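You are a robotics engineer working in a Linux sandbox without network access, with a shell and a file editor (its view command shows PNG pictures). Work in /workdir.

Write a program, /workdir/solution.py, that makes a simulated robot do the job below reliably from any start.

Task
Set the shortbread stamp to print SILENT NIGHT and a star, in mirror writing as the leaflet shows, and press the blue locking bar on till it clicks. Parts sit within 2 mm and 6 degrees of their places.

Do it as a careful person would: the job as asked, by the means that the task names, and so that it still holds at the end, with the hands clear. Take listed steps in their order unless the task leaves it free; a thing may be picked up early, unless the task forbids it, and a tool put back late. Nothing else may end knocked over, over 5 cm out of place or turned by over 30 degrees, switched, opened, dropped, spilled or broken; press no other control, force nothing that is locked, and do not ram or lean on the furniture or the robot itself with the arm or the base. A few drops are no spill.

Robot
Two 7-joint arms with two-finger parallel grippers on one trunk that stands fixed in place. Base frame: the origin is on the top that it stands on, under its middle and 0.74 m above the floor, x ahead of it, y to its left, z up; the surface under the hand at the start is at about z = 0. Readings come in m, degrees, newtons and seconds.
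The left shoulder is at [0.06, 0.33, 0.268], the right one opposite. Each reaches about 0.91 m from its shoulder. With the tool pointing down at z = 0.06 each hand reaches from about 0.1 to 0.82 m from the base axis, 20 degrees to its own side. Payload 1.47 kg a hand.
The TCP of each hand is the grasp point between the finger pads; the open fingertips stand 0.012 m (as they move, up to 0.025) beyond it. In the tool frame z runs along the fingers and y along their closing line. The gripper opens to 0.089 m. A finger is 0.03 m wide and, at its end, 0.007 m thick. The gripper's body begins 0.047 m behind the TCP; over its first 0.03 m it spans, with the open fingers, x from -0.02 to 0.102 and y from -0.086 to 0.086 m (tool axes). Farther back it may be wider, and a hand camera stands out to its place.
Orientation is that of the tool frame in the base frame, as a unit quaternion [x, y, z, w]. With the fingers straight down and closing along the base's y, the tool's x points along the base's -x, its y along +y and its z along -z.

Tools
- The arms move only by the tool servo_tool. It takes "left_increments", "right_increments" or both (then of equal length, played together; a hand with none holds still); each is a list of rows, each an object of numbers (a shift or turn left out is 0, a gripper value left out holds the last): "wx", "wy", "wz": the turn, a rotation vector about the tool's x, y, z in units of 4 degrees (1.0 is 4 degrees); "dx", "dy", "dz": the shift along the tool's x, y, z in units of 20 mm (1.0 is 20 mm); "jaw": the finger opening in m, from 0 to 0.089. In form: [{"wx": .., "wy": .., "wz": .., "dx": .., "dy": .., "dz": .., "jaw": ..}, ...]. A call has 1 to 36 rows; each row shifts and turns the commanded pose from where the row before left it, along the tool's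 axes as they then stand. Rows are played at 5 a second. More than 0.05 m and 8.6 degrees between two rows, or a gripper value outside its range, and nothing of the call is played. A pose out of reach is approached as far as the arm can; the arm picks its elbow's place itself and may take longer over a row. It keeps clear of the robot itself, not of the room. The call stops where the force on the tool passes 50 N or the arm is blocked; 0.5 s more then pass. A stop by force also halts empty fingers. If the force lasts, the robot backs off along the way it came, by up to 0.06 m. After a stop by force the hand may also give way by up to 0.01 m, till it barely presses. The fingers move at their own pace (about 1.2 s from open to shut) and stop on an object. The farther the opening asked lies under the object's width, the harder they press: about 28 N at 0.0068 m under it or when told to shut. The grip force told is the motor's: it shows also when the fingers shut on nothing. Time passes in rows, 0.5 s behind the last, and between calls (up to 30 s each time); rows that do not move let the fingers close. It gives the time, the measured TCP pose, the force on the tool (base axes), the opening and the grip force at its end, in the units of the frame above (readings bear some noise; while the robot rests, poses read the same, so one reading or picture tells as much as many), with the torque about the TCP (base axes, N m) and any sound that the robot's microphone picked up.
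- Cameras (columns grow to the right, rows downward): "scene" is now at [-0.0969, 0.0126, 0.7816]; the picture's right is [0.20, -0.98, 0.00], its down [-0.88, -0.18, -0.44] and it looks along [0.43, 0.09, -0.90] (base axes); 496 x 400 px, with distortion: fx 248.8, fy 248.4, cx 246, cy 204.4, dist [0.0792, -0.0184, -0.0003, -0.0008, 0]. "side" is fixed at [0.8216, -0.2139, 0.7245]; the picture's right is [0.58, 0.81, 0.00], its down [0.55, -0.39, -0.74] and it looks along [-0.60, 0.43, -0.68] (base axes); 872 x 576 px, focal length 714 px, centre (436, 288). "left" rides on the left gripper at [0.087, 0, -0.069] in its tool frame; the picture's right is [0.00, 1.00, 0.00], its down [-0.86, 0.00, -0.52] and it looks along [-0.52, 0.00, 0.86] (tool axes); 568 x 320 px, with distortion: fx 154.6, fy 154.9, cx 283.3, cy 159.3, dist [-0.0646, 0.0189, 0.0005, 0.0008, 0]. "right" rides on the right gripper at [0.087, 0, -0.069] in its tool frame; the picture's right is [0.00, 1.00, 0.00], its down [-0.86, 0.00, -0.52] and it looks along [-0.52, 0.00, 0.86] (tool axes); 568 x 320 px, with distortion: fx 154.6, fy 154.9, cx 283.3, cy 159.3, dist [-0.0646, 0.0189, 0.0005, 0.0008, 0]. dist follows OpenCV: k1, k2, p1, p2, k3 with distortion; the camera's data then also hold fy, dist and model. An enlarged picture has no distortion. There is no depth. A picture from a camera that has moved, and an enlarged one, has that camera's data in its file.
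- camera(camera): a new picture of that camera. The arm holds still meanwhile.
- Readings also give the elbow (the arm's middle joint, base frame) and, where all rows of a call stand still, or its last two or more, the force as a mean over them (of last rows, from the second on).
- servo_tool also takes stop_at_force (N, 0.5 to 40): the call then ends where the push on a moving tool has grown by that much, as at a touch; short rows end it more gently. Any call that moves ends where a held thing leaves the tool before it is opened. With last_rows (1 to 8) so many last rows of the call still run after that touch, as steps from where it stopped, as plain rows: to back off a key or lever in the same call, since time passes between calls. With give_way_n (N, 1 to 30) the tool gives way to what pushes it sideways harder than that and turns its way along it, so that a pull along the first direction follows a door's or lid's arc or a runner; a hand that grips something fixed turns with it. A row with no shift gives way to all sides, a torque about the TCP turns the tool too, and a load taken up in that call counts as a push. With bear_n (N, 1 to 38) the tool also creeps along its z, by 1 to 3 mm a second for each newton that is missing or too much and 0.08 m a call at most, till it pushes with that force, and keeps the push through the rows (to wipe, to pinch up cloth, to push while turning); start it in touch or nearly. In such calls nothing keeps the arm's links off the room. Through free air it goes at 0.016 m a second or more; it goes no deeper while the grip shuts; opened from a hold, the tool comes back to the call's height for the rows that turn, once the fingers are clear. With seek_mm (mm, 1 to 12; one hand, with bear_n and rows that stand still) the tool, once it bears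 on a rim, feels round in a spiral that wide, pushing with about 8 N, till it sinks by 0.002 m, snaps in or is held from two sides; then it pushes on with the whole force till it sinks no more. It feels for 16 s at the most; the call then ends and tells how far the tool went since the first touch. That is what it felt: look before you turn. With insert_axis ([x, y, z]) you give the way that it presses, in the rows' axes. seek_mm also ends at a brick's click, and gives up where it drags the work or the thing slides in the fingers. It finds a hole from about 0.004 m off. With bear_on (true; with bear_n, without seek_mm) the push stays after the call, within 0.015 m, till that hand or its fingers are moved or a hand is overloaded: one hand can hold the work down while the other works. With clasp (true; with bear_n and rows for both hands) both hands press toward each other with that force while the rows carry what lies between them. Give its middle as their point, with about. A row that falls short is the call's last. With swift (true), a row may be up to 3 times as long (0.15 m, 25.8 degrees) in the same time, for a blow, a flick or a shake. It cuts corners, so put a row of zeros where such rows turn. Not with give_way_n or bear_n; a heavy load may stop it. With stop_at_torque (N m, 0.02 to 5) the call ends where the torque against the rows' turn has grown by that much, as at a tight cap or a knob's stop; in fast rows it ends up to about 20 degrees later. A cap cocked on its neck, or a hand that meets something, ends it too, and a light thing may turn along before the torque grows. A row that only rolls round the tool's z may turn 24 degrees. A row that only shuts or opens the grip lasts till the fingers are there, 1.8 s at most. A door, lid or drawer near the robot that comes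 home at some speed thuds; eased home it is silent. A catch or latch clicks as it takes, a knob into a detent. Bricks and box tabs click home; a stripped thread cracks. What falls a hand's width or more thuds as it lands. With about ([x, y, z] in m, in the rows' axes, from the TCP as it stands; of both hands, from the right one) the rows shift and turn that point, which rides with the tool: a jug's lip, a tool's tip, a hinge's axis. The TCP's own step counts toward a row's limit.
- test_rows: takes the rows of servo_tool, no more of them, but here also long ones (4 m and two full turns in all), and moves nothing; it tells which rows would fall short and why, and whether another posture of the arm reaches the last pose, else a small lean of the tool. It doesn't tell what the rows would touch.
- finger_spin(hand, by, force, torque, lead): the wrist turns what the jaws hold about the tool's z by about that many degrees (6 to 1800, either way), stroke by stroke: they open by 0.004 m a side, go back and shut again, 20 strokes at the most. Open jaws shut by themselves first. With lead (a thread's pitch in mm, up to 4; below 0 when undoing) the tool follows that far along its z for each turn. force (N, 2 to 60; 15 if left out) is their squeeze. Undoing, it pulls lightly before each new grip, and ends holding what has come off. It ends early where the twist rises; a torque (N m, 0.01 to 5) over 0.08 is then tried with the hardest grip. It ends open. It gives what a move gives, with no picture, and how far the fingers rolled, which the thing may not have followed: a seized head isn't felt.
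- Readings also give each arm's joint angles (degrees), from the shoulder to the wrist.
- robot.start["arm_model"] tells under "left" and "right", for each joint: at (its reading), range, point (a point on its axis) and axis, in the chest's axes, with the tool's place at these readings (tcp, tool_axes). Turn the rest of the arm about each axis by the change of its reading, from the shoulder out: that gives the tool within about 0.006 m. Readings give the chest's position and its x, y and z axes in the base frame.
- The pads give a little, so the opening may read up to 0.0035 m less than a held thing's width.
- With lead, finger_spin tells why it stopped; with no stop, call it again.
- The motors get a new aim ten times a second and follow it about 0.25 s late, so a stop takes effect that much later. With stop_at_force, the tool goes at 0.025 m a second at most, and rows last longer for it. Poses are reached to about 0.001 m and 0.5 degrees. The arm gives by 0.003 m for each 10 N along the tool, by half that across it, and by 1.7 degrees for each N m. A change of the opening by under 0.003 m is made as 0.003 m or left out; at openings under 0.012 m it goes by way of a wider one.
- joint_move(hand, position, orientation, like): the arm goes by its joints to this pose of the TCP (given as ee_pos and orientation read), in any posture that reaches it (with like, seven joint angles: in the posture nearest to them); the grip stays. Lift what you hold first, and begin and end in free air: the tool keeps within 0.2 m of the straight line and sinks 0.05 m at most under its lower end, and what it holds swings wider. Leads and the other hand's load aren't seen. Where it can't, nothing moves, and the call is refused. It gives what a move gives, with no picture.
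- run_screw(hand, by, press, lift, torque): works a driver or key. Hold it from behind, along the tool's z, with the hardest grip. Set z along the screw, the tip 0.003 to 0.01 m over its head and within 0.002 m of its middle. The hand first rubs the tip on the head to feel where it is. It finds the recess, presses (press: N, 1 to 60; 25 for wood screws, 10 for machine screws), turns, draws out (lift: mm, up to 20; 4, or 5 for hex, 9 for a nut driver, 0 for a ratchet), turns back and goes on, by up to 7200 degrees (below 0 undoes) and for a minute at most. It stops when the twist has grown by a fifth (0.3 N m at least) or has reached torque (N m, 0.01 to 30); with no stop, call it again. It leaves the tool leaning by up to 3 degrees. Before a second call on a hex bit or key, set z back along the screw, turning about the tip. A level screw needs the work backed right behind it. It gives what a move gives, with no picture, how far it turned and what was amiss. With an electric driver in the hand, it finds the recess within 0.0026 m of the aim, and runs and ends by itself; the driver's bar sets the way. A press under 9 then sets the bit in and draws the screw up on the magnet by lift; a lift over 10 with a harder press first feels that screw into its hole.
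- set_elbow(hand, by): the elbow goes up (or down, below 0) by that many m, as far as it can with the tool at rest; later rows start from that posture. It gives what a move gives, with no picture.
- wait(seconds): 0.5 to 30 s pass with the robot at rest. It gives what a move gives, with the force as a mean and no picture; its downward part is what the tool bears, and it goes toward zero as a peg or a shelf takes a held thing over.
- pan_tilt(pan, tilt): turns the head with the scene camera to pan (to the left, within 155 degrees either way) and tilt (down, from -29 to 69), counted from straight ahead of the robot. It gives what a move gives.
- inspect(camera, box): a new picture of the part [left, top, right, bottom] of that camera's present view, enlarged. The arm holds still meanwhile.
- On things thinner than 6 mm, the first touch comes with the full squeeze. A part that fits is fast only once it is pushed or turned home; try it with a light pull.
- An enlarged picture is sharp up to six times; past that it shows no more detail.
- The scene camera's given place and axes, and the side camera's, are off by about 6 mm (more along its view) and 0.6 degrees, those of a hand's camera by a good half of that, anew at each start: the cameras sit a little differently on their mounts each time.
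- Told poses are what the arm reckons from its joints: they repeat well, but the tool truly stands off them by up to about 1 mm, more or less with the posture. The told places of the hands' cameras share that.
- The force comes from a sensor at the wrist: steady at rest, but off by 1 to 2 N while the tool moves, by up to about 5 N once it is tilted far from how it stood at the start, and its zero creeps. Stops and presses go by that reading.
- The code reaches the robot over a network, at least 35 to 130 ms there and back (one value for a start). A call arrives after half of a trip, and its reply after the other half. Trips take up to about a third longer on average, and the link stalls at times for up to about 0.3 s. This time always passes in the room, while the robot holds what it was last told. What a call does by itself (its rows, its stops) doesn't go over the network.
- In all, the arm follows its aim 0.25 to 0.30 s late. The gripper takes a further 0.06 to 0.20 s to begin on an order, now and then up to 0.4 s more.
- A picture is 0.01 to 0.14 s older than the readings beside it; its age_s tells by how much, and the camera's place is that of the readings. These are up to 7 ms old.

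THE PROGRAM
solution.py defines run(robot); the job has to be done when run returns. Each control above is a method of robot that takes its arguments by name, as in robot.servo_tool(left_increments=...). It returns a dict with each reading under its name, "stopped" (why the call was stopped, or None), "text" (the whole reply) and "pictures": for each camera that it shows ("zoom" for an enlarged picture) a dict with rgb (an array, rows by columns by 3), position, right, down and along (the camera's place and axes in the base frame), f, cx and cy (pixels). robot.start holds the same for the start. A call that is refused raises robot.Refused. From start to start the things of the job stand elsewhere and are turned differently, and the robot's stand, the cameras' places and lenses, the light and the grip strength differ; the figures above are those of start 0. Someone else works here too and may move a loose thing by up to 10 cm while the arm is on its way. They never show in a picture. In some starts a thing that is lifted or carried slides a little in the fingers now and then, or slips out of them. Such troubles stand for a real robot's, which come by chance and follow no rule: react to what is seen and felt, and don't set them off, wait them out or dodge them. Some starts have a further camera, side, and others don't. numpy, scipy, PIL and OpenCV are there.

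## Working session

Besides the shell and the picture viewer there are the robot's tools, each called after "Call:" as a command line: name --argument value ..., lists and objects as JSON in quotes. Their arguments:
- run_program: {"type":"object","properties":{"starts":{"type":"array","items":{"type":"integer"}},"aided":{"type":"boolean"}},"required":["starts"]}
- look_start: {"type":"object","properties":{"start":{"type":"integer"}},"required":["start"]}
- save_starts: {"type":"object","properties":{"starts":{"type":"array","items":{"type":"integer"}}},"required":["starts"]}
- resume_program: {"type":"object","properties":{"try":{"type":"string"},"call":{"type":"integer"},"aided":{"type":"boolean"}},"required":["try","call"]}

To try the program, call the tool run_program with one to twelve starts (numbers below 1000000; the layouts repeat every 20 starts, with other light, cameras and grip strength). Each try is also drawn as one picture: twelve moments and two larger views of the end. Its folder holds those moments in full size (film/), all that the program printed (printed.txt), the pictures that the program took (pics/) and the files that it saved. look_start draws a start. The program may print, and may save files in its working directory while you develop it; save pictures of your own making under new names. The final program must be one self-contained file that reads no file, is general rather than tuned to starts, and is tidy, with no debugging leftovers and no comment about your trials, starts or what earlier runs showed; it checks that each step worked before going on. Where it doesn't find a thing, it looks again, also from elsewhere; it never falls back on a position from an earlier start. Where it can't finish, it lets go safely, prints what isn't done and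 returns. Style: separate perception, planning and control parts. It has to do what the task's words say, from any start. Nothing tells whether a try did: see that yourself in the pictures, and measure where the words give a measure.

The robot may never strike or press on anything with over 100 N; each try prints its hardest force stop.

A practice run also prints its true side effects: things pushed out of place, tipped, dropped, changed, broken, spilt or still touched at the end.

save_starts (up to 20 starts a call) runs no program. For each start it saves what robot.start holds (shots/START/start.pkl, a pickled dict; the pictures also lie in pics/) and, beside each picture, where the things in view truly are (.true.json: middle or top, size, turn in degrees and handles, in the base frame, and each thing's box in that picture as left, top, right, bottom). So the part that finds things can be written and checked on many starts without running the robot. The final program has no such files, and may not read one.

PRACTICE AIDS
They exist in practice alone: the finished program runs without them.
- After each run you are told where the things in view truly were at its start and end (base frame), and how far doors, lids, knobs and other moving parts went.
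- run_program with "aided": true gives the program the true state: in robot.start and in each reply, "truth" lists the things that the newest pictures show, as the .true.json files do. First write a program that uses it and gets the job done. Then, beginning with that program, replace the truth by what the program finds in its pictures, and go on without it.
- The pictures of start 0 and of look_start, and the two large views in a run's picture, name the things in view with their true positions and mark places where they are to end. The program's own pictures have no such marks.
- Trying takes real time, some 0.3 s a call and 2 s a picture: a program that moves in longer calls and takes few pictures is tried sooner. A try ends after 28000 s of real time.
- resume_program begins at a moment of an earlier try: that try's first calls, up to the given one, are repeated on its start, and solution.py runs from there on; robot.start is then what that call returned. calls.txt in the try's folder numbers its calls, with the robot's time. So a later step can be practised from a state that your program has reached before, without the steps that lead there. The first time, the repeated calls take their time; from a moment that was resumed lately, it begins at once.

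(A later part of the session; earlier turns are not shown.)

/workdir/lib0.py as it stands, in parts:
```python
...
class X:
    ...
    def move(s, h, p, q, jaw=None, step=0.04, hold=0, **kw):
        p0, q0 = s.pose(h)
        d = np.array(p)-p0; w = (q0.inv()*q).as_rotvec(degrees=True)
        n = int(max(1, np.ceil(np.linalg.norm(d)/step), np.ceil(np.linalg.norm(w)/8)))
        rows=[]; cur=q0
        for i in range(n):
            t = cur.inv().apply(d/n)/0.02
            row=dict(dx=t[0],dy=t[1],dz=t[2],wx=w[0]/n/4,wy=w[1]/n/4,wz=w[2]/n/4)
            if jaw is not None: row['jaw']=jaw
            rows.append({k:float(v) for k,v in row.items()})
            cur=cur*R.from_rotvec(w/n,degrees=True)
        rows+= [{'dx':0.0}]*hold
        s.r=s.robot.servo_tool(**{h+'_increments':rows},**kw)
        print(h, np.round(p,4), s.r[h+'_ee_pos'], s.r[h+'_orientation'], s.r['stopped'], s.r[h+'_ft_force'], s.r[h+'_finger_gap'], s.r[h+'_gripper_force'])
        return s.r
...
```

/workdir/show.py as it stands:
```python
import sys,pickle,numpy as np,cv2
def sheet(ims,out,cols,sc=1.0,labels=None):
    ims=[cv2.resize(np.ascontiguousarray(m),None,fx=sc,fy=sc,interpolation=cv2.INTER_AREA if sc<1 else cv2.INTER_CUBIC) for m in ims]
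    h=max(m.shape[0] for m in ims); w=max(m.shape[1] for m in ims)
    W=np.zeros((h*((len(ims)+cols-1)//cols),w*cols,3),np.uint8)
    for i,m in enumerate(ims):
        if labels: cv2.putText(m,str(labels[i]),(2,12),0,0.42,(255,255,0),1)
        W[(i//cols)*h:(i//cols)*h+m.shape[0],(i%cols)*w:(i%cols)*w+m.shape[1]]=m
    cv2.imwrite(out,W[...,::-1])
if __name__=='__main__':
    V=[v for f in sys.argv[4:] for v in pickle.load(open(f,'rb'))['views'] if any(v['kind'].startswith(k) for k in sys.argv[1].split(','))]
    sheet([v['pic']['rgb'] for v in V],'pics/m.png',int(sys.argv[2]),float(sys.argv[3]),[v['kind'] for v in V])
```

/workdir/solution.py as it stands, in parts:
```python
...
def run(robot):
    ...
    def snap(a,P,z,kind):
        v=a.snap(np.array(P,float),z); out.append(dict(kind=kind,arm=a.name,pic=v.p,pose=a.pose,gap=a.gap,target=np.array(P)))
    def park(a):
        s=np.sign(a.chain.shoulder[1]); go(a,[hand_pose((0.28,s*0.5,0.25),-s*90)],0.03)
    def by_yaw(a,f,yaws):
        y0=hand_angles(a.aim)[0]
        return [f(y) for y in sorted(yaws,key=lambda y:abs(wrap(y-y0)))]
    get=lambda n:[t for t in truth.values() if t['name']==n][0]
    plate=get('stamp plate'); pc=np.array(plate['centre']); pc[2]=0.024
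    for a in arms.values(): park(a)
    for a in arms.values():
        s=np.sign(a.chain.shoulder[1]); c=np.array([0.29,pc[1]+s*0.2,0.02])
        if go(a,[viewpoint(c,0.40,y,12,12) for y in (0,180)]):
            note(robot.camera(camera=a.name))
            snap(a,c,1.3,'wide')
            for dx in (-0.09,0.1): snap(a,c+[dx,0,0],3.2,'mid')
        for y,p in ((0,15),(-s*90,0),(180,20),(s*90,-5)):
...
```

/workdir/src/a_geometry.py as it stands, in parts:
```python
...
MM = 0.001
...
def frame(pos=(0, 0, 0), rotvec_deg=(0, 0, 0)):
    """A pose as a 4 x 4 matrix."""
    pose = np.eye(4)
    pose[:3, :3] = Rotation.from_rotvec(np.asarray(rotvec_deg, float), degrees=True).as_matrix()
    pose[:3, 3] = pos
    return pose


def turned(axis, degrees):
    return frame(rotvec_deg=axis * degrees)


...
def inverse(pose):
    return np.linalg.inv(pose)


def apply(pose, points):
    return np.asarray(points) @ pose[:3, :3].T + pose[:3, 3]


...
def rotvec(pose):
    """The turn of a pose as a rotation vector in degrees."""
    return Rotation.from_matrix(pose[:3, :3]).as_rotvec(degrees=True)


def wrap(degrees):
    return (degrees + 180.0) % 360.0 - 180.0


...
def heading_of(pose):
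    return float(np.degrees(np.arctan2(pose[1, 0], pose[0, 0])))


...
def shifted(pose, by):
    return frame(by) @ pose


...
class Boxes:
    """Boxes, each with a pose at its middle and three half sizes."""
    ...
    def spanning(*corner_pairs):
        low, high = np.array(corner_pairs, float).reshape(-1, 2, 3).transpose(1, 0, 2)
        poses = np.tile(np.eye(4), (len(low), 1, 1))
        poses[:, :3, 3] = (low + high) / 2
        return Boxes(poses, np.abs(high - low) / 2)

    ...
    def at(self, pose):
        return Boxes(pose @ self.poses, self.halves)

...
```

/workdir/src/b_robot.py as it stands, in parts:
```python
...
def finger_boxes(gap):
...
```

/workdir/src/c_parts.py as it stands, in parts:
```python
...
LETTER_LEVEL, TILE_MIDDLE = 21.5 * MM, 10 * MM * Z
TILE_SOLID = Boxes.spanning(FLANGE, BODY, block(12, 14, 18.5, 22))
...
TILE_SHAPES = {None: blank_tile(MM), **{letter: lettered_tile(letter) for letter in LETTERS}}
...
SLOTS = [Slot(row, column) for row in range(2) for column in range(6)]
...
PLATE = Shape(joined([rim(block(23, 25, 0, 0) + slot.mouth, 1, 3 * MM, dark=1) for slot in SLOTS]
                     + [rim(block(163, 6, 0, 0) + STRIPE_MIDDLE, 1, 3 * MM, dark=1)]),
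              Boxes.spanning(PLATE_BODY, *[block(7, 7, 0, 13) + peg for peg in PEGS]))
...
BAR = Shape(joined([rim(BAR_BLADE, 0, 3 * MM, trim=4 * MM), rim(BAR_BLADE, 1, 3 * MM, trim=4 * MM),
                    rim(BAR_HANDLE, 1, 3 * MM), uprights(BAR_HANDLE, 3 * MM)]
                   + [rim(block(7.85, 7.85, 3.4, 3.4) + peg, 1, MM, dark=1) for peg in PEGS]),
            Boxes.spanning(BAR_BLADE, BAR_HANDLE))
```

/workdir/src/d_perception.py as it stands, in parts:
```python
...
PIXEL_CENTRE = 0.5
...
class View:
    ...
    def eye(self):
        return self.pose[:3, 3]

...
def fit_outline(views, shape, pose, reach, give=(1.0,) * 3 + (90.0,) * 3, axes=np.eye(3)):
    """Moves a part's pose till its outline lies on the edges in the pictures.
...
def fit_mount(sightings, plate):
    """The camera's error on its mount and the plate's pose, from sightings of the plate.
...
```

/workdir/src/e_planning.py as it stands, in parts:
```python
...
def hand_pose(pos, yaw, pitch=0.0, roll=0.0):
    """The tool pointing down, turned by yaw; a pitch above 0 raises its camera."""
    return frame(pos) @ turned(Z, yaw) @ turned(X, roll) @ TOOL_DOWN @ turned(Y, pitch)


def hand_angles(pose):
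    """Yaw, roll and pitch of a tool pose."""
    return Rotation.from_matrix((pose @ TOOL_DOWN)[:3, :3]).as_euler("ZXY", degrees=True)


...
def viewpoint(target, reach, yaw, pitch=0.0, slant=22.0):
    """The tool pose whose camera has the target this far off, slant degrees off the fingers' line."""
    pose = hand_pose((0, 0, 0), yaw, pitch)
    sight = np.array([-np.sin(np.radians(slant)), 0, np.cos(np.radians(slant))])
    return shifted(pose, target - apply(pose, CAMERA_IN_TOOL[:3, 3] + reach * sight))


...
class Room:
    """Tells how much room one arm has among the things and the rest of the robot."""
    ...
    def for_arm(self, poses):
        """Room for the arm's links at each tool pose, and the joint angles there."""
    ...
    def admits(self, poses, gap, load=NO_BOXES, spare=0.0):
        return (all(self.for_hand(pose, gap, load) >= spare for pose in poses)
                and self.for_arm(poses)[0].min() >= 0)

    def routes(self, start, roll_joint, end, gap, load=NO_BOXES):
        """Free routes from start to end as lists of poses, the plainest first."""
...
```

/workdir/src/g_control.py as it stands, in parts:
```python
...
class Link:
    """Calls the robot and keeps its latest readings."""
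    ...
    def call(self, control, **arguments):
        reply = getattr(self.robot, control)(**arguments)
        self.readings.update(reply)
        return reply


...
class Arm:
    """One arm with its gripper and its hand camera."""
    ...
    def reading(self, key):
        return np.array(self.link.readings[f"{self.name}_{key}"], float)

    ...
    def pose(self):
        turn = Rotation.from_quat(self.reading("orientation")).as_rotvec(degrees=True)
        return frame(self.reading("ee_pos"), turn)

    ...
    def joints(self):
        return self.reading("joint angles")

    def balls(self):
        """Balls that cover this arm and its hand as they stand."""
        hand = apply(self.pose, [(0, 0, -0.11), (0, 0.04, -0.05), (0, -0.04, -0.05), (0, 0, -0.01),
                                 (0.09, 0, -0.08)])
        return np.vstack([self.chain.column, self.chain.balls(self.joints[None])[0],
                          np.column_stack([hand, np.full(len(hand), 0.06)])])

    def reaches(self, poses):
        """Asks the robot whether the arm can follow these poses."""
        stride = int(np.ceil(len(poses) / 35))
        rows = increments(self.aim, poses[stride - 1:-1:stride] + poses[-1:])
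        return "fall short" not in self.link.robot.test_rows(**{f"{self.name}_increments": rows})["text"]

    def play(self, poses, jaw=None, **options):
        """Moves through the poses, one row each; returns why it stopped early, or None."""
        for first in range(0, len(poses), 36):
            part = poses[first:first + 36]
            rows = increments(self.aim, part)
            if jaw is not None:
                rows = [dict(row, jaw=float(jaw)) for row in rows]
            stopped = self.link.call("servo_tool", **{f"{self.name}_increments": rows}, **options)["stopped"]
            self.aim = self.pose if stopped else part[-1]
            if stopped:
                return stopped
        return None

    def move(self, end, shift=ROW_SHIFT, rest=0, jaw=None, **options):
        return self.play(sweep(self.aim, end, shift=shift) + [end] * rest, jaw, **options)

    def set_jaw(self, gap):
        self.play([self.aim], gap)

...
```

```bash
cd /workdir && cat > exp1.py <<'E'
import pickle, time, os
np.set_printoptions(precision=2,suppress=True,linewidth=200)
def run(robot):
    link=Link(robot); arms={n:Arm(link,n) for n in ('left','right')}
    truth={}
    def note(r):
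        for t in r.get('truth',[]) if isinstance(r.get('truth',[]),list) else r['truth']['things']:
            if 'size' in t: truth[(t['name'],round(t['centre'][0],2),round(t['centre'][1],2))]=t
    note(robot.start)
    out=[]; LOG=open('log.txt','w')
    def log(*a): print(*a,file=LOG,flush=True)
    def things():
        return Boxes.spanning(((-1,-1,-0.1),(1,1,0.036)))+Boxes.spanning(((0,-1,0),(0.1,1,0.3))).at(frame((0.465,0,0))@turned(Y,25))
    def room(a): return Room(a.chain,things(),arms['left' if a.name=='right' else 'right'].balls())
    def go(a,cands,jaw=None):
        rm=room(a)
        for p in cands:
            if not rm.admits([p],a.gap,spare=0.004): continue
            for k,path in enumerate(rm.routes(a.aim,a.joints[6],p,a.gap)):
                if k>1: break
                if not a.reaches(path): continue
                a.play(path+[p],jaw); return True
        log('FAILED',a.name,cands[0][:3,3]); return False
    def snap(a,P,z,kind):
        v=a.snap(np.array(P,float),z); out.append(dict(kind=kind,arm=a.name,pic=dict(rgb=v.rgb.astype('u1'),f=v.f,cx=v.centre[0]+PIXEL_CENTRE,cy=v.centre[1]+PIXEL_CENTRE,position=v.told[:3,3],right=v.told[:3,0],down=v.told[:3,1],along=v.told[:3,2]),pose=a.pose,gap=a.gap,target=np.array(P),mount=a.mount_error))
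        v.blockers=finger_boxes(a.gap).at(a.pose); return v
    def park(a):
        s=np.sign(a.chain.shoulder[1]); go(a,[hand_pose((0.28,s*0.5,0.25),-s*90)],0.03)
    def by_yaw(a,f,yaws):
        y0=hand_angles(a.aim)[0]
        return [f(y) for y in sorted(yaws,key=lambda y:abs(wrap(y-y0)))]
    get=lambda n:[t for t in truth.values() if t['name']==n][0]
    t=get('stamp plate'); pc=np.array(t['centre']); pc[2]=0.024; plate=frame(pc)@turned(Z,t['yaw'])
    for a in arms.values(): park(a)
    a=arms['right']; s=-1; S=[]
    def see_plate(v,P,wide=True):
        r=max((fit_outline([v],PLATE,shifted(P,np.array(d)*MM),8*MM) for d in [(0,0,0),(3,3,0),(-3,3,0),(3,-3,0),(-3,-3,0)][:5 if wide else 1]),key=lambda r:r.support)
        return fit_outline([v],PLATE,r.pose,2*MM)
    for y,p in ((0,15),(-s*90,0),(180,20),(s*90,-5)):
        if go(a,[viewpoint(pc,0.24,y+d,p,15) for d in (0,20,-20,40,-40)]):
            v=snap(a,pc,2.2,'plate'); r=see_plate(v,plate); S.append((v.told,inverse(v.pose)@r.pose))
    note(robot.camera(camera='right'))
    a.mount_error,plate,rms=fit_mount(S,plate); log('mount',a.mount_error[:3,3]*1e3,rotvec(a.mount_error),rms*1e3)
    def rel(A,B): D=inverse(A)@B; return np.r_[D[:3,3]*1e3,rotvec(D)]
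    def state(tag,ref):
        r=link.readings; log('  ',tag,'err',(a.pose[:3,3]-ref[:3,3])*1e3,rotvec(a.pose@inverse(ref)),'F',a.reading('ft_force'),'gap %.1f'%(a.gap*1e3),a.reading('gripper_force'),r['stopped'],[l for l in r['text'].split('\n') if 'ound' in l or 'click' in l or 'touch' in l])
    # touch the plate
    p=hand_pose(apply(plate,(0.03,0,0.06)),0); go(a,[shifted(p,Z*0.03)],0.03); a.move(shifted(p,-Z*0.03),rest=1); state('pre',a.aim)
    a.move(shifted(p,-Z*0.04),shift=0.001,stop_at_force=2); state('touch plate',shifted(p,-Z*0.06)); a.move(shifted(p,Z*0.03))
    free=list(SLOTS); offs=[(0,0),(1.0,0),(0,1.0),(1.6,0),(0,1.8),(-2.2,1.5),(0,0)]
    for t in list(truth.values()):
        if 'tile' not in t['name'] or t['tilt'] or t['centre'][0]>0.40 or t['centre'][1]>0.22 or t['centre'][0]<0.19 or not offs: continue
        k='*' if 'star' in t['name'] else t['name'][7].upper()
        sl=[q for q in free if q.letter==k]
        if not sl: continue
        sl=sl[0]; T=frame([*t['centre'][:2],0.010])@turned(Z,t['yaw']); ok=False
        for flip in (0,180):
            Gp=hand_pose((0,0,0.008+0.025),flip)
            if room(a).admits([shifted(T@Gp,Z*0.03),shifted(plate@sl.seat@Gp,Z*0.02)],0.03) and abs(room(a).for_arm([T@Gp,plate@sl.seat@Gp])[1][:,6]).max()<160: ok=True; break
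        if not ok: continue
        if not go(a,[shifted(T@Gp,Z*0.055)],0.03): continue
        v=snap(a,apply(T,TILE_MIDDLE),5,'look '+k); give=(1,1,1e-6,1e-3,1e-3,90)
        r=fit_outline([v],TILE_SHAPES[k],T,3*MM,give); r=fit_outline([v],TILE_SHAPES[k],r.pose,1*MM,give); log(k,flip,'look',rel(T,r.pose),r.support)
        if r.support<0.4: continue
        T=r.pose; free.remove(sl); off=offs.pop(0)
        a.move(shifted(T@Gp,Z*0.018),rest=1); state('above',a.aim)
        e=shifted(T@Gp,Z*0.018)[:3,3]-a.pose[:3,3]
        a.move(shifted(T@Gp,e),shift=0.005,rest=1,stop_at_force=5); state('down',T@Gp)
        a.set_jaw(0.0135); state('shut',T@Gp); H=inverse(a.pose)@T
        a.move(shifted(T@Gp,Z*0.06)); state('lift',a.aim)
        go(a,[shifted(plate@sl.seat@inverse(H),Z*0.05)]); a.move(shifted(plate@sl.seat@inverse(H),Z*0.028),rest=1)
        def measure(tag):
            nonlocal H
            v=snap(a,apply(a.pose@H,TILE_MIDDLE),6,'held '+k+tag)
            r=fit_outline([v],TILE_SHAPES[k],a.pose@H,2*MM,(1,1,1,90,90,90),a.pose[:3,:3]); rf=fit_outline([v],TILE_SHAPES[k],r.pose,1*MM)
            r=fit_outline([v],TILE_SHAPES[k],a.pose@H,1.5*MM,(1,1,1e-5,90,90,90),a.pose[:3,:3])
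            log('   held',tag,'free',rel(a.pose@H,rf.pose),round(rf.support,2),'z-fixed',rel(a.pose@H,r.pose),round(r.support,2))
            w=snap(a,apply(plate,sl.mouth*0.6),2.2,'over '+k+tag); w.blockers=w.blockers+TILE_SOLID.at(r.pose)
            for q in SLOTS:
                if q not in free and q!=sl: w.blockers=w.blockers+TILE_SOLID.at(plate@q.seat)
            rp=see_plate(w,plate,False); log('   plate',rel(plate@sl.seat,rp.pose@sl.seat),round(rp.support,2),'tile in seat',rel(rp.pose@sl.seat,r.pose),'free',rel(rp.pose@sl.seat,rf.pose))
            return inverse(a.pose)@r.pose,rp.pose
        H2,P2=measure(' 28')
        goal=frame(P2[:3,3])@turned(Z,heading_of(P2))@sl.seat@frame((off[0]*MM,off[1]*MM,0))@inverse(H2)
        fix=np.eye(4)
        for h in (0.016,0.0075):
            a.move(shifted(goal,Z*h)@fix,shift=0.005,rest=1); state('at %g'%h,shifted(goal,Z*h)); fix=fix@inverse(a.pose)@shifted(goal,Z*h)
        a.move(shifted(goal,-Z*0.003)@fix,shift=0.001,stop_at_force=3); state('insert %s'%(off,),goal)
        if a.pose[2,3]-goal[2,3]>0.003:
            measure(' rim')
            link.call('servo_tool',right_increments=[{}]*3,bear_n=8,seek_mm=3); a.aim=a.pose; state('seek',goal); log(link.readings['text'][:400])
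        measure(' seated')
        a.set_jaw(0.028); state('open',goal); a.move(shifted(a.aim,Z*0.05),shift=0.01)
    # the bar
    t=get('locking bar'); B=frame([*t['centre'][:2],0.018])@turned(Z,t['yaw']); Gp=hand_pose((0,0,0.0055+0.025),0)
    Gp=max((Gp,turned(Z,180)@Gp),key=lambda g:-(B@g)[1,0]*-1)
    if go(a,[shifted(B@Gp,Z*0.08)],0.03):
        v=snap(a,B[:3,3],1.8,'bar'); r=fit_outline([v],BAR,B,4*MM,(1,1,1e-6,1e-3,1e-3,90)); log('bar',rel(B,r.pose),r.support); B=r.pose
        a.move(shifted(B@Gp,Z*0.02),rest=1); a.move(B@Gp,shift=0.003,rest=1,stop_at_force=4); state('bar down',B@Gp); a.set_jaw(0.0); state('shut',B@Gp); H=inverse(a.pose)@B
        a.move(shifted(a.aim,Z*0.06),shift=0.02)
        seat=min((plate,plate@turned(Z,180)),key=lambda q:abs(wrap(heading_of(q)-heading_of(B))))
        a.move(shifted(seat@inverse(H),Z*0.055),shift=0.02); a.move(shifted(seat@inverse(H),Z*0.035),rest=1)
        w=snap(a,(a.pose@H)[:3,3],1.5,'barheld'); r=fit_outline([w],BAR,a.pose@H,2*MM); log('held',rel(a.pose@H,r.pose),r.support); 
        w.blockers=w.blockers+BAR.solid.at(r.pose); rp=see_plate(w,plate,False); log('plate',rel(plate,rp.pose),rp.support)
        H=inverse(a.pose)@r.pose; goal=seat@inverse(H); fix=np.eye(4)
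        for h in (0.025,0.016):
            a.move(shifted(goal,Z*h)@fix,shift=0.005,rest=1); state('at %g'%h,shifted(goal,Z*h)); fix=fix@inverse(a.pose)@shifted(goal,Z*h)
        for F in (3,3,4,5,6,6):
            a.move(shifted(goal,-Z*0.008)@fix,shift=0.001,stop_at_force=F); state('press %g'%F,goal); snap(a,(a.pose@H)[:3,3],1.5,'press')
            if 'click' in link.readings['text']: log(link.readings['text'][:500]); break
        else:
            for F in (10,16,24):
                link.call('servo_tool',right_increments=[{}]*10,bear_n=F); a.aim=a.pose; state('bear %g'%F,goal)
                if 'click' in link.readings['text']: log(link.readings['text'][:500]); break
        a.set_jaw(0.024); a.move(shifted(a.aim,Z*0.06))
        for y,p in ((0,15),(90,-10)):
            go(a,[viewpoint(pc,0.24,y+d,p,15) for d in (0,20,-20,40,-40)]); snap(a,pc,2.2,'final')
    pickle.dump(dict(views=out,truth=list(truth.values()),start=robot.start,plate=plate),open('views.pkl','wb'))
    print(os.getcwd())
E
(cat src/a_geometry.py src/b_robot.py src/c_parts.py src/d_perception.py src/e_planning.py src/g_control.py exp1.py) > solution.py; python3 -c "import solution"
```

```text
(no output)
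```

Call:
run_program --starts '[12,18]' --aided true

```text
start 12: the program ran to its end; ended at 190 s after 145 calls; force stops 0; side effects: none; picture: runs/007_start12/film.png
truly, at the start (base frame, m): stamp plate middle [0.254, 0.008, 0.024], turned -90.0 degrees; letter s tile middle [0.411, -0.248, 0.021], turned 118.0 degrees; letter i tile middle [0.261, 0.141, 0.021], turned 168.0 degrees; letter l tile middle [0.161, 0.239, 0.021], turned 64.0 degrees; letter e tile middle [0.352, 0.116, 0.021], turned 7.0 degrees; letter n tile middle [0.223, -0.223, 0.021], turned -169.0 degrees; letter t tile middle [0.407, 0.151, 0.021], turned 125.0 degrees; letter n tile middle [0.161, -0.285, 0.021], turned 107.0 degrees; letter i tile middle [0.302, 0.257, 0.021], turned 101.0 degrees; letter g tile middle [0.415, -0.183, 0.021], turned -103.0 degrees; letter h tile middle [0.257, 0.184, 0.021], turned -121.0 degrees; letter t tile middle [0.298, 0.329, 0.021], turned -2.0 degrees; star tile middle [0.254, -0.177, 0.021], turned 104.0 degrees; locking bar middle [0.389, 0.008, 0.025], turned -90.0 degrees; letter j tile middle [0.323, -0.132, 0.021], turned -175.0 degrees; letter o tile middle [0.261, -0.132, 0.021], turned -172.0 degrees
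truly, at the end (base frame, m): stamp plate middle [0.254, 0.008, 0.024], turned -90.0 degrees; letter s tile middle [0.411, -0.248, 0.021], turned 118.0 degrees; letter i tile middle [0.29, -0.034, 0.031], turned -92.0 degrees; letter l tile middle [0.161, 0.239, 0.021], turned 64.0 degrees; letter e tile middle [0.29, 0.022, 0.031], turned -91.0 degrees; letter n tile middle [0.223, -0.223, 0.021], turned -169.0 degrees; letter t tile middle [0.407, 0.151, 0.021], turned 125.0 degrees; letter n tile middle [0.161, -0.285, 0.021], turned 107.0 degrees; letter i tile middle [0.302, 0.257, 0.021], turned 101.0 degrees; letter g tile middle [0.415, -0.183, 0.021], turned -103.0 degrees; letter h tile middle [0.218, 0.022, 0.031], turned -91.0 degrees; letter t tile middle [0.298, 0.329, 0.021], turned -2.0 degrees; star tile middle [0.218, 0.078, 0.031], turned -90.0 degrees; locking bar middle [0.254, 0.008, 0.033], turned -90.0 degrees; green work board middle [0.294, 0.008, 0.009], turned -90.0 degrees; letter o tile middle [0.261, -0.132, 0.021], turned -172.0 degrees
/workdir/runs/007_start12

start 18: the program ran to its end; ended at 266 s after 186 calls; force stops 0; side effects: none; picture: runs/007_start18/film.png
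truly, at the start (base frame, m): stamp plate middle [0.224, -0.057, 0.024], turned 151.0 degrees; letter s tile middle [0.388, -0.312, 0.021], turned 175.0 degrees; letter i tile middle [0.393, 0.18, 0.021], turned -126.0 degrees; letter l tile middle [0.316, 0.223, 0.021], turned -8.0 degrees; letter e tile middle [0.31, 0.137, 0.021], turned -78.0 degrees; letter n tile middle [0.262, -0.252, 0.021], turned -129.0 degrees; letter t tile middle [0.422, 0.12, 0.021], turned -62.0 degrees; letter n tile middle [0.331, -0.34, 0.021], turned 9.0 degrees; letter i tile middle [0.326, 0.181, 0.021], turned -69.0 degrees; letter g tile middle [0.433, -0.216, 0.021], turned 64.0 degrees; letter h tile middle [0.208, 0.1, 0.021], turned 131.0 degrees; letter t tile middle [0.183, 0.212, 0.021], turned -169.0 degrees; star tile middle [0.205, -0.361, 0.021], turned -27.0 degrees; locking bar middle [0.4, -0.05, 0.025], turned -90.0 degrees; shortbread stamp leaflet middle [0.567, 0.02, 0.133], turned -90.0 degrees; letter y tile middle [0.272, -0.306, 0.021], turned -10.0 degrees
truly, at the end (base frame, m): stamp plate middle [0.22, -0.056, 0.024], turned 148.0 degrees; letter s tile middle [0.141, -0.048, 0.031], turned 148.0 degrees; letter i tile middle [0.165, -0.064, 0.031], turned 148.0 degrees; letter l tile middle [0.316, 0.223, 0.021], turned -8.0 degrees; letter e tile middle [0.228, 0.162, 0.021], turned -69.0 degrees; letter n tile middle [0.262, -0.252, 0.021], turned -130.0 degrees; letter t tile middle [0.422, 0.12, 0.021], turned -62.0 degrees; letter n tile middle [0.235, -0.109, 0.031], turned 147.0 degrees; letter i tile middle [0.204, -0.003, 0.031], turned 147.0 degrees; letter g tile middle [0.433, -0.216, 0.021], turned 64.0 degrees; letter h tile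 middle [0.251, -0.032, 0.031], turned 148.0 degrees; letter t tile middle [0.183, 0.212, 0.021], turned -169.0 degrees; star tile middle [0.205, -0.361, 0.021], turned -27.0 degrees; locking bar middle [0.225, -0.054, 0.045], turned -29.0 degrees; green work board middle [0.305, -0.05, 0.009], turned -90.0 degrees; letter o tile middle [0.272, -0.19, 0.021], turned -172.0 degrees
/workdir/runs/007_start18
```

```bash
cd /workdir && cut -c1-210 runs/007_start12/log.txt
```

```text
mount [-2.14 -3.93 -5.04] [-0.63  0.22 -0.71] 0.19210281754858807
   pre err [0.39 0.61 0.8 ] [ 0.23 -0.    0.11] F [0. 0. 0.] gap 29.7 0.1 None []
   touch plate err [ 0.69  0.71 26.7 ] [ 0.23 -0.    0.11] F [-0.4 -0.1  0.3] gap 29.7 0.3 stopped in row 7 (right hand): the force on the tool changed by as much as was asked; the commanded pose now lies on th
I 0 look [-1.92  0.09 -0.   -0.   -0.   -0.72] 0.8522185425871612
   above err [ 0.34 -0.61 -0.9 ] [-0.2   0.25 -0.02] F [ 0.1 -0.2 -0.1] gap 29.7 0.0 None []
   down err [0.24 0.19 0.1 ] [-0.09  0.24 -0.02] F [ 0.2  0.  -0.1] gap 29.7 0.0 None []
   shut err [ 0.14  0.19 -0.1 ] [-0.09  0.24 -0.02] F [ 0.1  0.3 -0.2] gap 19.2 16.3 None []
   lift err [-0.06 -0.51 -1.1 ] [-0.22  0.14  0.09] F [-0.1 -0.2 -0.1] gap 19.2 16.5 None []
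   held  28 free [-0.39  0.38 -0.71 -0.26  1.61  0.4 ] 0.76 z-fixed [-1.2   0.62 -0.    1.13  1.83  2.4 ] 0.7
   plate [ 0.21  0.18  0.34 -0.07 -0.21  0.02] 0.98 tile in seat [-0.28 -0.11 26.55  1.31  1.83  2.02] free [ 0.53 -0.35 25.84 -0.08  1.62  0.02]
   at 0.016 err [-0.37 -0.21 -0.67] [-0.06 -0.01 -0.09] F [ 0.1 -0.2 -0.4] gap 19.2 16.9 None []
   at 0.0075 err [ 0.03 -0.21 -0.27] [-0.06 -0.01 -0.09] F [ 0.1 -0.2 -0.2] gap 19.2 16.6 None []
   insert (0, 0) err [ 0.23 -0.31  6.43] [-0.06 -0.01 -0.09] F [-0.2  0.2  0.2] gap 19.2 16.2 stopped in row 3 (right hand): the force on the tool changed by as much as was asked; the commanded pose now lies on
   held  rim free [ 0.05 -0.04 -1.34 -0.37  2.78  0.22] 0.73 z-fixed [-0.66  0.15 -0.    0.4   0.46  0.77] 0.7
   plate [ 0.15  0.11  0.42 -0.1  -0.15 -0.01] 0.96 tile in seat [ 0.92 -0.19  6.27 -0.61 -1.27 -1.7 ] free [ 1.66 -0.43  4.96 -1.33  1.06 -2.28]
   seek err [0.13 1.49 0.83] [ 0.67 -0.42  0.23] F [0.1 0.4 1.3] gap 18.9 16.0 stopped in row 3 (right hand): it sank and bears again, or is held from two sides; the commanded pose is now the measured one ['the
time_s: 67.4
left_ee_pos: [0.28, 0.4999, 0.2497]
left_orientation: [0.708, 0.707, 0.0, 0.002]
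left_ft_force: [0.1, -0.3, -0.2]
left_mean force: [0.05, -0.27, -0.12]
left_moment: [0.04, 0.01, 0.0]
left_finger_gap: 0.0297
left_gripper_force: 0.2
left_joint angles: [-44.4, -40.1, 5.2, 147.5, 3.8, 72.5, 48.4]
left_elbow: [-0.0429, 0.223, 0.526]
right_ee_pos: [0.291, -0.0329, 0.053]
right_orientation: 
   held  seated free [-2.32  0.57  0.79  0.98  2.83  2.96] 0.76 z-fixed [-1.73  0.47 -0.01  0.61  3.38  2.28] 0.74
   plate [ 0.11  0.3   0.31 -0.11 -0.13 -0.01] 0.95 tile in seat [-2.32  0.14  0.75  0.06  2.36  0.12] free [-2.92  0.28  1.54  0.41  1.81  0.81]
   open err [0.23 1.39 0.73] [ 0.67 -0.42  0.23] F [ 0.   0.1 -0.1] gap 28.4 0.1 None []
E 0 look [-0.41 -0.38 -0.   -0.   -0.    0.64] 0.8813426328602737
   above err [ 0.47 -0.47 -1.  ] [-0.11 -0.01 -0.07] F [-0.1 -0.2 -0.4] gap 28.1 0.0 None []
   down err [-0.03 -0.27  0.2 ] [-0.11 -0.01 -0.07] F [ 0.  -0.1 -0.3] gap 28.1 0.0 None []
   shut err [ 0.07 -0.37  0.2 ] [-0.11 -0.01 -0.07] F [ 0.  -0.2 -0.2] gap 18.9 16.1 None []
   lift err [-0.83 -0.67 -1.3 ] [-0.11 -0.01 -0.07] F [ 0.   0.2 -0.4] gap 18.9 16.6 None []
   held  28 free [-0.07 -0.16 -1.29 -0.38  1.69  0.39] 0.65 z-fixed [-0.92  0.54 -0.    1.89  0.79  1.4 ] 0.67
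   plate [ 0.15  0.68  0.38 -0.14 -0.14 -0.02] 0.97 tile in seat [-0.29 -0.56 26.22  1.99  0.92  1.58] free [ 0.56 -1.26 24.93 -0.29  1.82  0.58]
   at 0.016 err [-0.67 -0.73 -1.22] [-0.02 -0.06 -0.04] F [-0.1  0.2 -0.6] gap 18.9 16.5 None []
   at 0.0075 err [ 0.63 -0.33 -0.12] [ 0.06  0.02 -0.04] F [ 0.   0.1 -0.3] gap 18.9 15.8 None []
   insert (1.0, 0) err [0.73 0.07 7.08] [-0.02 -0.06 -0.04] F [-0.1  0.3  0. ] gap 18.9 16.6 stopped in row 3 (right hand): the force on the tool changed by as much as was asked; the commanded pose now lies on 
   held  rim free [-0.25  0.14 -1.23 -0.02  1.27  0.56] 0.64 z-fixed [-1.19  0.65 -0.    1.67  1.33  1.43] 0.66
   plate [ 0.21  0.4   0.21 -0.16 -0.11 -0.05] 0.92 tile in seat [0.63 1.15 7.37 0.   0.63 0.02] free [ 1.57  0.59  6.17 -1.69  0.58 -0.86]
   seek err [-0.27  2.47  0.28] [ 0.29 -0.39 -0.2 ] F [0.3 0.1 1.2] gap 19.2 16.4 stopped in row 3 (right hand): it sank and bears again, or is held from two sides; the commanded pose is now the measured one ['
time_s: 95.3
left_ee_pos: [0.28, 0.5, 0.2497]
left_orientation: [0.708, 0.707, 0.0, 0.002]
left_ft_force: [0.1, -0.3, -0.1]
left_mean force: [0.09, -0.28, -0.15]
left_moment: [0.04, 0.01, 0.0]
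left_finger_gap: 0.0297
left_gripper_force: 0.2
left_joint angles: [-44.4, -40.1, 5.2, 147.5, 3.8, 72.5, 48.4]
left_elbow: [-0.0429, 0.223, 0.526]
right_ee_pos: [0.2911, 0.0227, 0.053]
right_orientation: [0.
   held  seated free [-2.06 -0.28  0.88 -0.28  2.63  0.57] 0.68 z-fixed [-0.98  0.93 -0.    2.94  1.89  1.87] 0.66
   plate [ 0.35  0.55  0.05 -0.18 -0.14 -0.1 ] 0.91 tile in seat [-1.89  0.5   0.73  1.63  1.53  0.35] free [-3.02 -0.65  1.63 -1.58  2.29 -0.97]
   open err [-0.27  2.47  0.28] [ 0.29 -0.39 -0.2 ] F [ 0.1  0.3 -0.1] gap 28.4 0.0 None []
H 0 look [-1.06  0.92  0.    0.   -0.    0.38] 0.8707544239867594
   above err [0.96 0.07 0.1 ] [-0.06  0.1  -0.2 ] F [-0.2  0.  -0.4] gap 28.4 0.0 None []
   down err [ 0.16  0.17 -0.4 ] [-0.06  0.1  -0.2 ] F [ 0.1  0.1 -0.5] gap 28.4 0.2 None []
   shut err [ 0.16  0.17 -0.3 ] [-0.06  0.1  -0.2 ] F [ 0.2  0.3 -0.1] gap 19.2 16.1 None []
   lift err [ 0.46  0.07 -0.7 ] [-0.21  0.14 -0.2 ] F [ 0.1  0.  -0.6] gap 19.2 16.6 None []
   held  28 free [-0.5   0.97 -0.29  1.68  0.67  2.  ] 0.55 z-fixed [-0.68  0.69 -0.    1.23  0.37  1.55] 0.53
   plate [-0.16  0.78  0.32  0.1  -0.18  0.04] 0.9 tile in seat [ 0.12  0.57 27.17  1.27  0.4   1.48] free [ 0.31  0.85 26.88  1.72  0.7   1.94]
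   at 0.016 err [ 0.76  0.3  -0.24] [0.16 0.01 0.18] F [ 0.1  0.2 -0.5] gap 19.2 16.1 None []
   at 0.0075 err [-0.24  0.5   0.36] [-0.34  0.01 -0.46] F [ 0.2  0.2 -0.3] gap 19.2 16.7 None []
   insert (0, 1.0) err [-0.34  0.7   6.26] [-0.25  0.09 -0.38] F [-0.2  0.4  0.1] gap 19.2 16.1 stopped in row 4 (right hand): the force on the tool changed by as much as was asked; the commanded pose now lies 
   held  rim free [-0.53  0.5  -0.86  0.4   1.28  1.5 ] 0.56 z-fixed [-0.55  0.03 -0.   -0.36 -0.4   1.76] 0.46
   plate [-0.28  0.57  0.04  0.06 -0.17  0.04] 0.89 tile in seat [-0.33  0.16  6.67 -1.76 -0.83 -0.16] free [-0.29  0.61  5.79 -0.97  0.83 -0.44]
   seek err [-0.74  1.1   0.56] [ 0.07 -0.08 -0.14] F [-0.3  0.7  0.8] gap 18.9 16.3 stopped in row 3 (right hand): it sank and bears again, or is held from two sides; the commanded pose is now the measured one
time_s: 115.0
left_ee_pos: [0.28, 0.4999, 0.2497]
left_orientation: [0.708, 0.707, 0.0, 0.002]
left_ft_force: [0.0, -0.2, 0.0]
left_mean force: [0.09, -0.19, -0.12]
left_moment: [0.02, 0.01, 0.0]
left_finger_gap: 0.0297
left_gripper_force: 0.0
left_joint angles: [-44.3, -40.1, 5.2, 147.5, 3.8, 72.5, 48.4]
left_elbow: [-0.0429, 0.223, 0.526]
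right_ee_pos: [0.2196, 0.0224, 0.0527]
right_orientation:
   held  seated free [-2.88  1.43  1.69  3.19  1.72  3.51] 0.57 z-fixed [-0.67  1.23 -0.    2.71  0.55  3.13] 0.51
   plate [-0.02  1.    0.16  0.08 -0.23  0.04] 0.87 tile in seat [-1.27  0.63  0.82  1.47  0.47  1.44] free [-3.48  0.92  2.5   1.97  1.64  1.81]
   open err [-0.74  1.    0.46] [ 0.07 -0.08 -0.14] F [ 0.1  0.2 -0.1] gap 28.4 0.1 None []
* 0 look [-1.26 -0.65  0.   -0.   -0.   -0.15] 0.8731415738957704
   above err [-0.24  0.07 -0.2 ] [-0.    0.    0.05] F [ 0.2  0.4 -0.3] gap 28.4 0.1 None []
   down err [-0.34  0.27  0.6 ] [ 0.02 -0.16  0.05] F [ 0.1  0.2 -0.4] gap 28.4 0.1 None []
   shut err [-0.34  0.27  0.6 ] [ 0.02 -0.16  0.05] F [ 0.   0.1 -0.4] gap 19.2 16.4 None []
   lift err [-0.64 -0.43 -0.3 ] [-0.    0.    0.05] F [ 0.2  0.3 -0.4] gap 19.2 16.2 None []
   held  28 free [-0.14  0.47 -0.61  0.36  0.68  1.2 ] 0.71 z-fixed [-0.58  0.01 -0.   -0.73  0.26  0.36] 0.67
   plate [-0.28  0.82  0.21  0.15 -0.18  0.02] 0.91 tile in seat [-0.49 -0.32 28.4  -0.89  0.42 -0.01] free [-0.05  0.13 27.78  0.2   0.85  0.83]
   at 0.016 err [0.53 0.22 0.57] [ 0.16  0.17 -0.01] F [ 0.   0.1 -0.6] gap 19.2 16.6 None []
   at 0.0075 err [-0.37 -0.28  0.37] [-0.33 -0.32  0.07] F [-0.1  0.2 -0.7] gap 19.2 16.8 None []
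   insert (1.6, 0) err [0.03 0.02 6.37] [-0.33 -0.32  0.07] F [0.  0.2 0. ] gap 19.2 16.3 stopped in row 4 (right hand): the force on the tool changed by as much as was asked; the commanded pose now lies on the
   held  rim free [-0.08  0.35 -1.71  0.01  2.35  0.65] 0.7 z-fixed [-1.1  -0.29  0.   -1.35  0.21  0.13] 0.65
   plate [-0.3   0.8   0.05  0.1  -0.22  0.06] 0.87 tile in seat [ 1.28 -0.06  6.83 -0.4  -0.16 -0.21] free [2.32 0.6  5.14 0.97 1.97 0.34]
   seek err [ 0.03  2.02 -0.13] [ 0.97  0.   -0.57] F [-0.1 -0.1  0.8] gap 19.2 16.2 stopped in row 3 (right hand): it sank and bears again, or is held from two sides; the commanded pose is now the measured one
time_s: 141.6
left_ee_pos: [0.28, 0.4999, 0.2497]
left_orientation: [0.708, 0.707, 0.0, 0.002]
left_ft_force: [0.3, -0.2, -0.1]
left_mean force: [0.28, -0.21, -0.18]
left_moment: [0.03, 0.05, 0.0]
left_finger_gap: 0.0297
left_gripper_force: 0.1
left_joint angles: [-44.3, -40.1, 5.2, 147.5, 3.8, 72.5, 48.4]
left_elbow: [-0.0429, 0.223, 0.526]
right_ee_pos: [0.2188, 0.0773, 0.053]
right_orientation:
   held  seated free [ 2.29  0.37 -2.32 -1.1  -1.79  0.45] 0.69 z-fixed [-0.11 -0.16  0.   -2.42 -1.78  0.78] 0.57
   plate [-0.33  1.13 -0.05  0.18 -0.33  0.02] 0.82 tile in seat [-0.49 -0.44  0.46 -1.88 -0.72 -0.15] free [ 1.88  0.08 -1.9  -0.56 -0.75 -0.49]
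   open err [ 0.13  2.02 -0.23] [ 0.89 -0.08 -0.57] F [-0.2  0.  -0.3] gap 28.4 0.1 None []
bar [ 0.45  0.79 -0.   -0.    0.    0.38] 0.8998354697704867
   bar down err [0.01 0.35 0.7 ] [-0.32 -0.33 -0.06] F [ 0.   0.  -0.4] gap 28.4 0.0 None []
   shut err [-0.09  0.25  0.7 ] [-0.16 -0.16 -0.06] F [0.2 0.1 0. ] gap 11.9 28.0 None []
held [-0.29  0.54 -0.67 -0.32 -0.04  0.41] 0.8518029199569875
plate [ 0.22  0.45  0.17  0.03 -0.14  0.  ] 0.8256328695496428
   at 0.025 err [ 0.4   1.06 -0.27] [-0.12 -0.25 -0.25] F [ 0.1  0.1 -0.8] gap 11.9 28.3 None []
   at 0.016 err [0.1  0.16 0.03] [-0.2  -0.17  0.24] F [ 0.3  0.3 -0.8] gap 11.9 28.2 None []
   press 3 err [0.6  0.06 2.43] [-0.12  0.07  0.24] F [1.4 1.  0. ] gap 11.9 27.7 stopped in row 15 (right hand): the force on the tool changed by as much as was asked; the commanded pose now lies on the row's 
   press 3 err [0.5  0.16 2.33] [-0.12  0.07  0.24] F [1.5 0.6 0.1] gap 11.9 28.2 stopped in row 3 (right hand): the force on the tool changed by as much as was asked; the commanded pose now lies on the row's l
   press 4 err [0.4  0.26 2.33] [-0.12  0.07  0.08] F [1.  0.3 0.7] gap 11.9 27.8 stopped in row 4 (right hand): the force on the tool changed by as much as was asked; the commanded pose now lies on the row's l
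   press 5 err [0.4  0.26 2.33] [0.04 0.07 0.08] F [0.6 0.1 0.7] gap 11.9 27.7 stopped in row 5 (right hand): the force on the tool changed by as much as was asked; the commanded pose now lies on the row's line
   press 6 err [0.5  0.26 2.33] [ 0.04  0.24 -0.08] F [0.8 0.1 0.6] gap 11.9 28.2 stopped in row 5 (right hand): the force on the tool changed by as much as was asked; the commanded pose now lies on the row's l
   press 6 err [0.5  0.26 2.33] [ 0.2   0.4  -0.08] F [0.7 0.2 0.4] gap 11.9 28.3 stopped in row 5 (right hand): the force on the tool changed by as much as was asked; the commanded pose now lies on the row's l
   bear 10 err [0.8  0.76 2.13] [ 0.37  0.4  -0.08] F [ 0.  -1.2  9.4] gap 11.9 27.7 None []
   bear 16 err [1.1  0.86 1.83] [ 0.45  0.32 -0.08] F [-1.6 -5.  16.7] gap 11.9 28.0 None []
   bear 24 err [0.9  0.36 1.03] [ 0.45  0.32 -0.08] F [-3.4 -9.2 23.1] gap 11.9 28.0 None []
```

```bash
cd /workdir && grep -v -E '^(time_s|left_|right_)' runs/007_start18/log.txt | grep -E 'insert|seek|press|bear|bar|held \[|plate \[.*[0-9]{6}|touch|look' | cut -c1-150; tail -25 runs/007_start12/calls.txt | cut -c1-220; python3 show.py press,final,barheld 3 0.95 runs/007_start12/views.pkl
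```

```text
   touch plate err [-0.03 -0.59 27.1 ] [ 0.    0.   -0.34] F [-0.2  0.2 -0.1] gap 30.0 0.1 stopped in row 5 (right hand): the force on the tool change
S 0 look [-1.27 -0.38 -0.   -0.   -0.    0.31] 0.8733753721734986
   insert (0, 0) err [ 0.29 -0.33  6.79] [-0.02 -0.33 -0.18] F [ 0.3 -0.2 -0.2] gap 19.2 21.5 stopped in row 3 (right hand): the force on the tool cha
   seek err [-1.51 -3.53  1.29] [-0.41  0.11  1.59] F [-0.3  0.7  0.7] gap 19.2 21.5 stopped in row 3 (right hand): it sank and bears again, or is hel
I 0 look [-1.25  0.59  0.    0.   -0.   -0.53] 0.8558509340022787
   insert (1.0, 0) err [ 1.05 -0.06 11.92] [ 0.05 -0.19 -0.14] F [-0.2  0.4  0.5] gap 18.8 22.0 stopped in row 2 (right hand): the force on the tool c
   seek err [ 2.75 -1.36  6.62] [-0.53 -0.16 -0.02] F [-0.3  0.2  0.7] gap 18.8 21.6 stopped in row 3 (right hand): it sank and bears again, or is hel
E 0 look [-0.33  0.55  0.    0.   -0.    0.01] 0.8686148401034022
   insert (0, 1.0) err [ 0.53  0.68 -0.17] [-0.07  0.32  0.2 ] F [-0.2  0.5  0.1] gap 13.2 0.1 stopped in row 11 (right hand): the force on the tool c
N 180 look [ 1.1   0.66  0.   -0.    0.   -0.64] 0.8944817160044226
   insert (1.6, 0) err [0.6  0.02 5.04] [ 0.08  0.04 -0.09] F [ 2.9 -0.7 -0.6] gap 19.2 21.6 stopped in row 5 (right hand): the force on the tool chan
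   seek err [-5.   -1.58  0.24] [ 0.14 -0.45 -2.46] F [ 5.1 -5.   8.5] gap 18.8 21.5 None ['the right tool went since the first touch: [-0.0053, -0.00
I 0 look [-0.56  0.43  0.    0.   -0.    0.12] 0.8615099027042373
   insert (0, 1.8) err [0.3  0.09 7.74] [ 0.18 -0.02  0.14] F [0.1 0.5 0.7] gap 19.2 21.4 stopped in row 3 (right hand): the force on the tool changed
   seek err [ 2.9  -2.01  2.04] [ 0.01 -0.52  3.34] F [-0.3  0.8  0.6] gap 19.2 21.7 stopped in row 3 (right hand): it sank and bears again, or is hel
H 0 look [-0.83 -1.14  0.   -0.   -0.   -0.2 ] 0.8553362848060965
   insert (-2.2, 1.5) err [ 0.86  1.01 11.95] [-0.41  0.46  0.36] F [-0.6 -1.   2.7] gap 14.4 2.1 stopped in row 3 (right hand): the force on the tool
   seek err [ 1.76 -0.69 11.45] [ 0.47 -0.15 -0.96] F [1.8 2.  7.2] gap 14.4 2.0 None ['the right tool went since the first touch: [0.0009, -0.0015, -
bar [-0.17  0.41 -0.   -0.    0.   -0.34] 0.8718657163119509
   bar down err [-1.51 -2.67 -1.  ] [-0.49  0.33  0.18] F [-0.3  0.4  0.9] gap 28.0 0.0 stopped in row 7 (right hand): the force on the tool changed b
held [-0.95 -0.97  0.82 -0.92  0.97 -1.17] 0.4352266161034658
plate [ 4.11  1.9   0.21  0.04 -0.06 -3.3 ] 0.8376387731998868
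   press 3 err [-0.48  1.21 18.78] [0.28 0.06 0.31] F [0.5 0.5 0.6] gap 12.0 28.2 stopped in row 2 (right hand): the force on the tool changed by as m
   press 3 err [-0.88  0.51 19.08] [-0.05  0.15  0.05] F [-0.3  0.4  1.2] gap 12.0 28.0 stopped in row 3 (right hand): the force on the tool changed b
   press 4 err [-0.08  1.01 18.78] [-0.02  0.26  0.3 ] F [-0.1  0.3  0.8] gap 12.0 27.8 stopped in row 5 (right hand): the force on the tool changed b
   press 5 err [-0.38  0.61 18.68] [0.31 0.18 0.2 ] F [0.1 0.5 0.9] gap 12.0 28.0 stopped in row 4 (right hand): the force on the tool changed by as m
   press 6 err [-0.48  1.11 18.68] [0.03 0.01 0.41] F [-0.6  0.1  1.1] gap 12.0 27.9 stopped in row 5 (right hand): the force on the tool changed by a
   press 6 err [ 0.02  0.61 19.08] [-0.25 -0.16  0.41] F [-0.2  0.3 -0.1] gap 12.0 27.9 stopped in row 4 (right hand): the force on the tool changed b
   bear 10 err [ 0.52  1.81 18.18] [0.06 0.12 0.55] F [-0.4 -2.2  9.6] gap 12.0 27.7 None []
   bear 16 err [ 0.82  2.21 17.88] [0.31 0.18 0.42] F [-1.4 -3.9 17.4] gap 12.0 28.3 None []
   bear 24 err [ 1.22  2.61 17.48] [0.45 0.26 0.42] F [-3.3 -7.4 24.9] gap 12.0 27.4 None []
121 156.8 s servo_tool
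122 157.9 s servo_tool
123 161.5 s servo_tool
124 161.6 s inspect
125 162.8 s servo_tool
126 162.9 s inspect
127 164.2 s servo_tool
128 164.2 s inspect
129 165.8 s servo_tool
130 165.8 s inspect
131 167.3 s servo_tool
132 167.4 s inspect
133 168.9 s servo_tool
134 169.0 s inspect
135 171.6 s servo_tool
136 174.1 s servo_tool
137 176.7 s servo_tool
138 178.3 s servo_tool
139 179.3 s servo_tool
140 179.4 s test_rows
141 182.6 s servo_tool
142 182.6 s inspect
143 182.7 s test_rows
144 190.2 s servo_tool
145 190.3 s inspect
```

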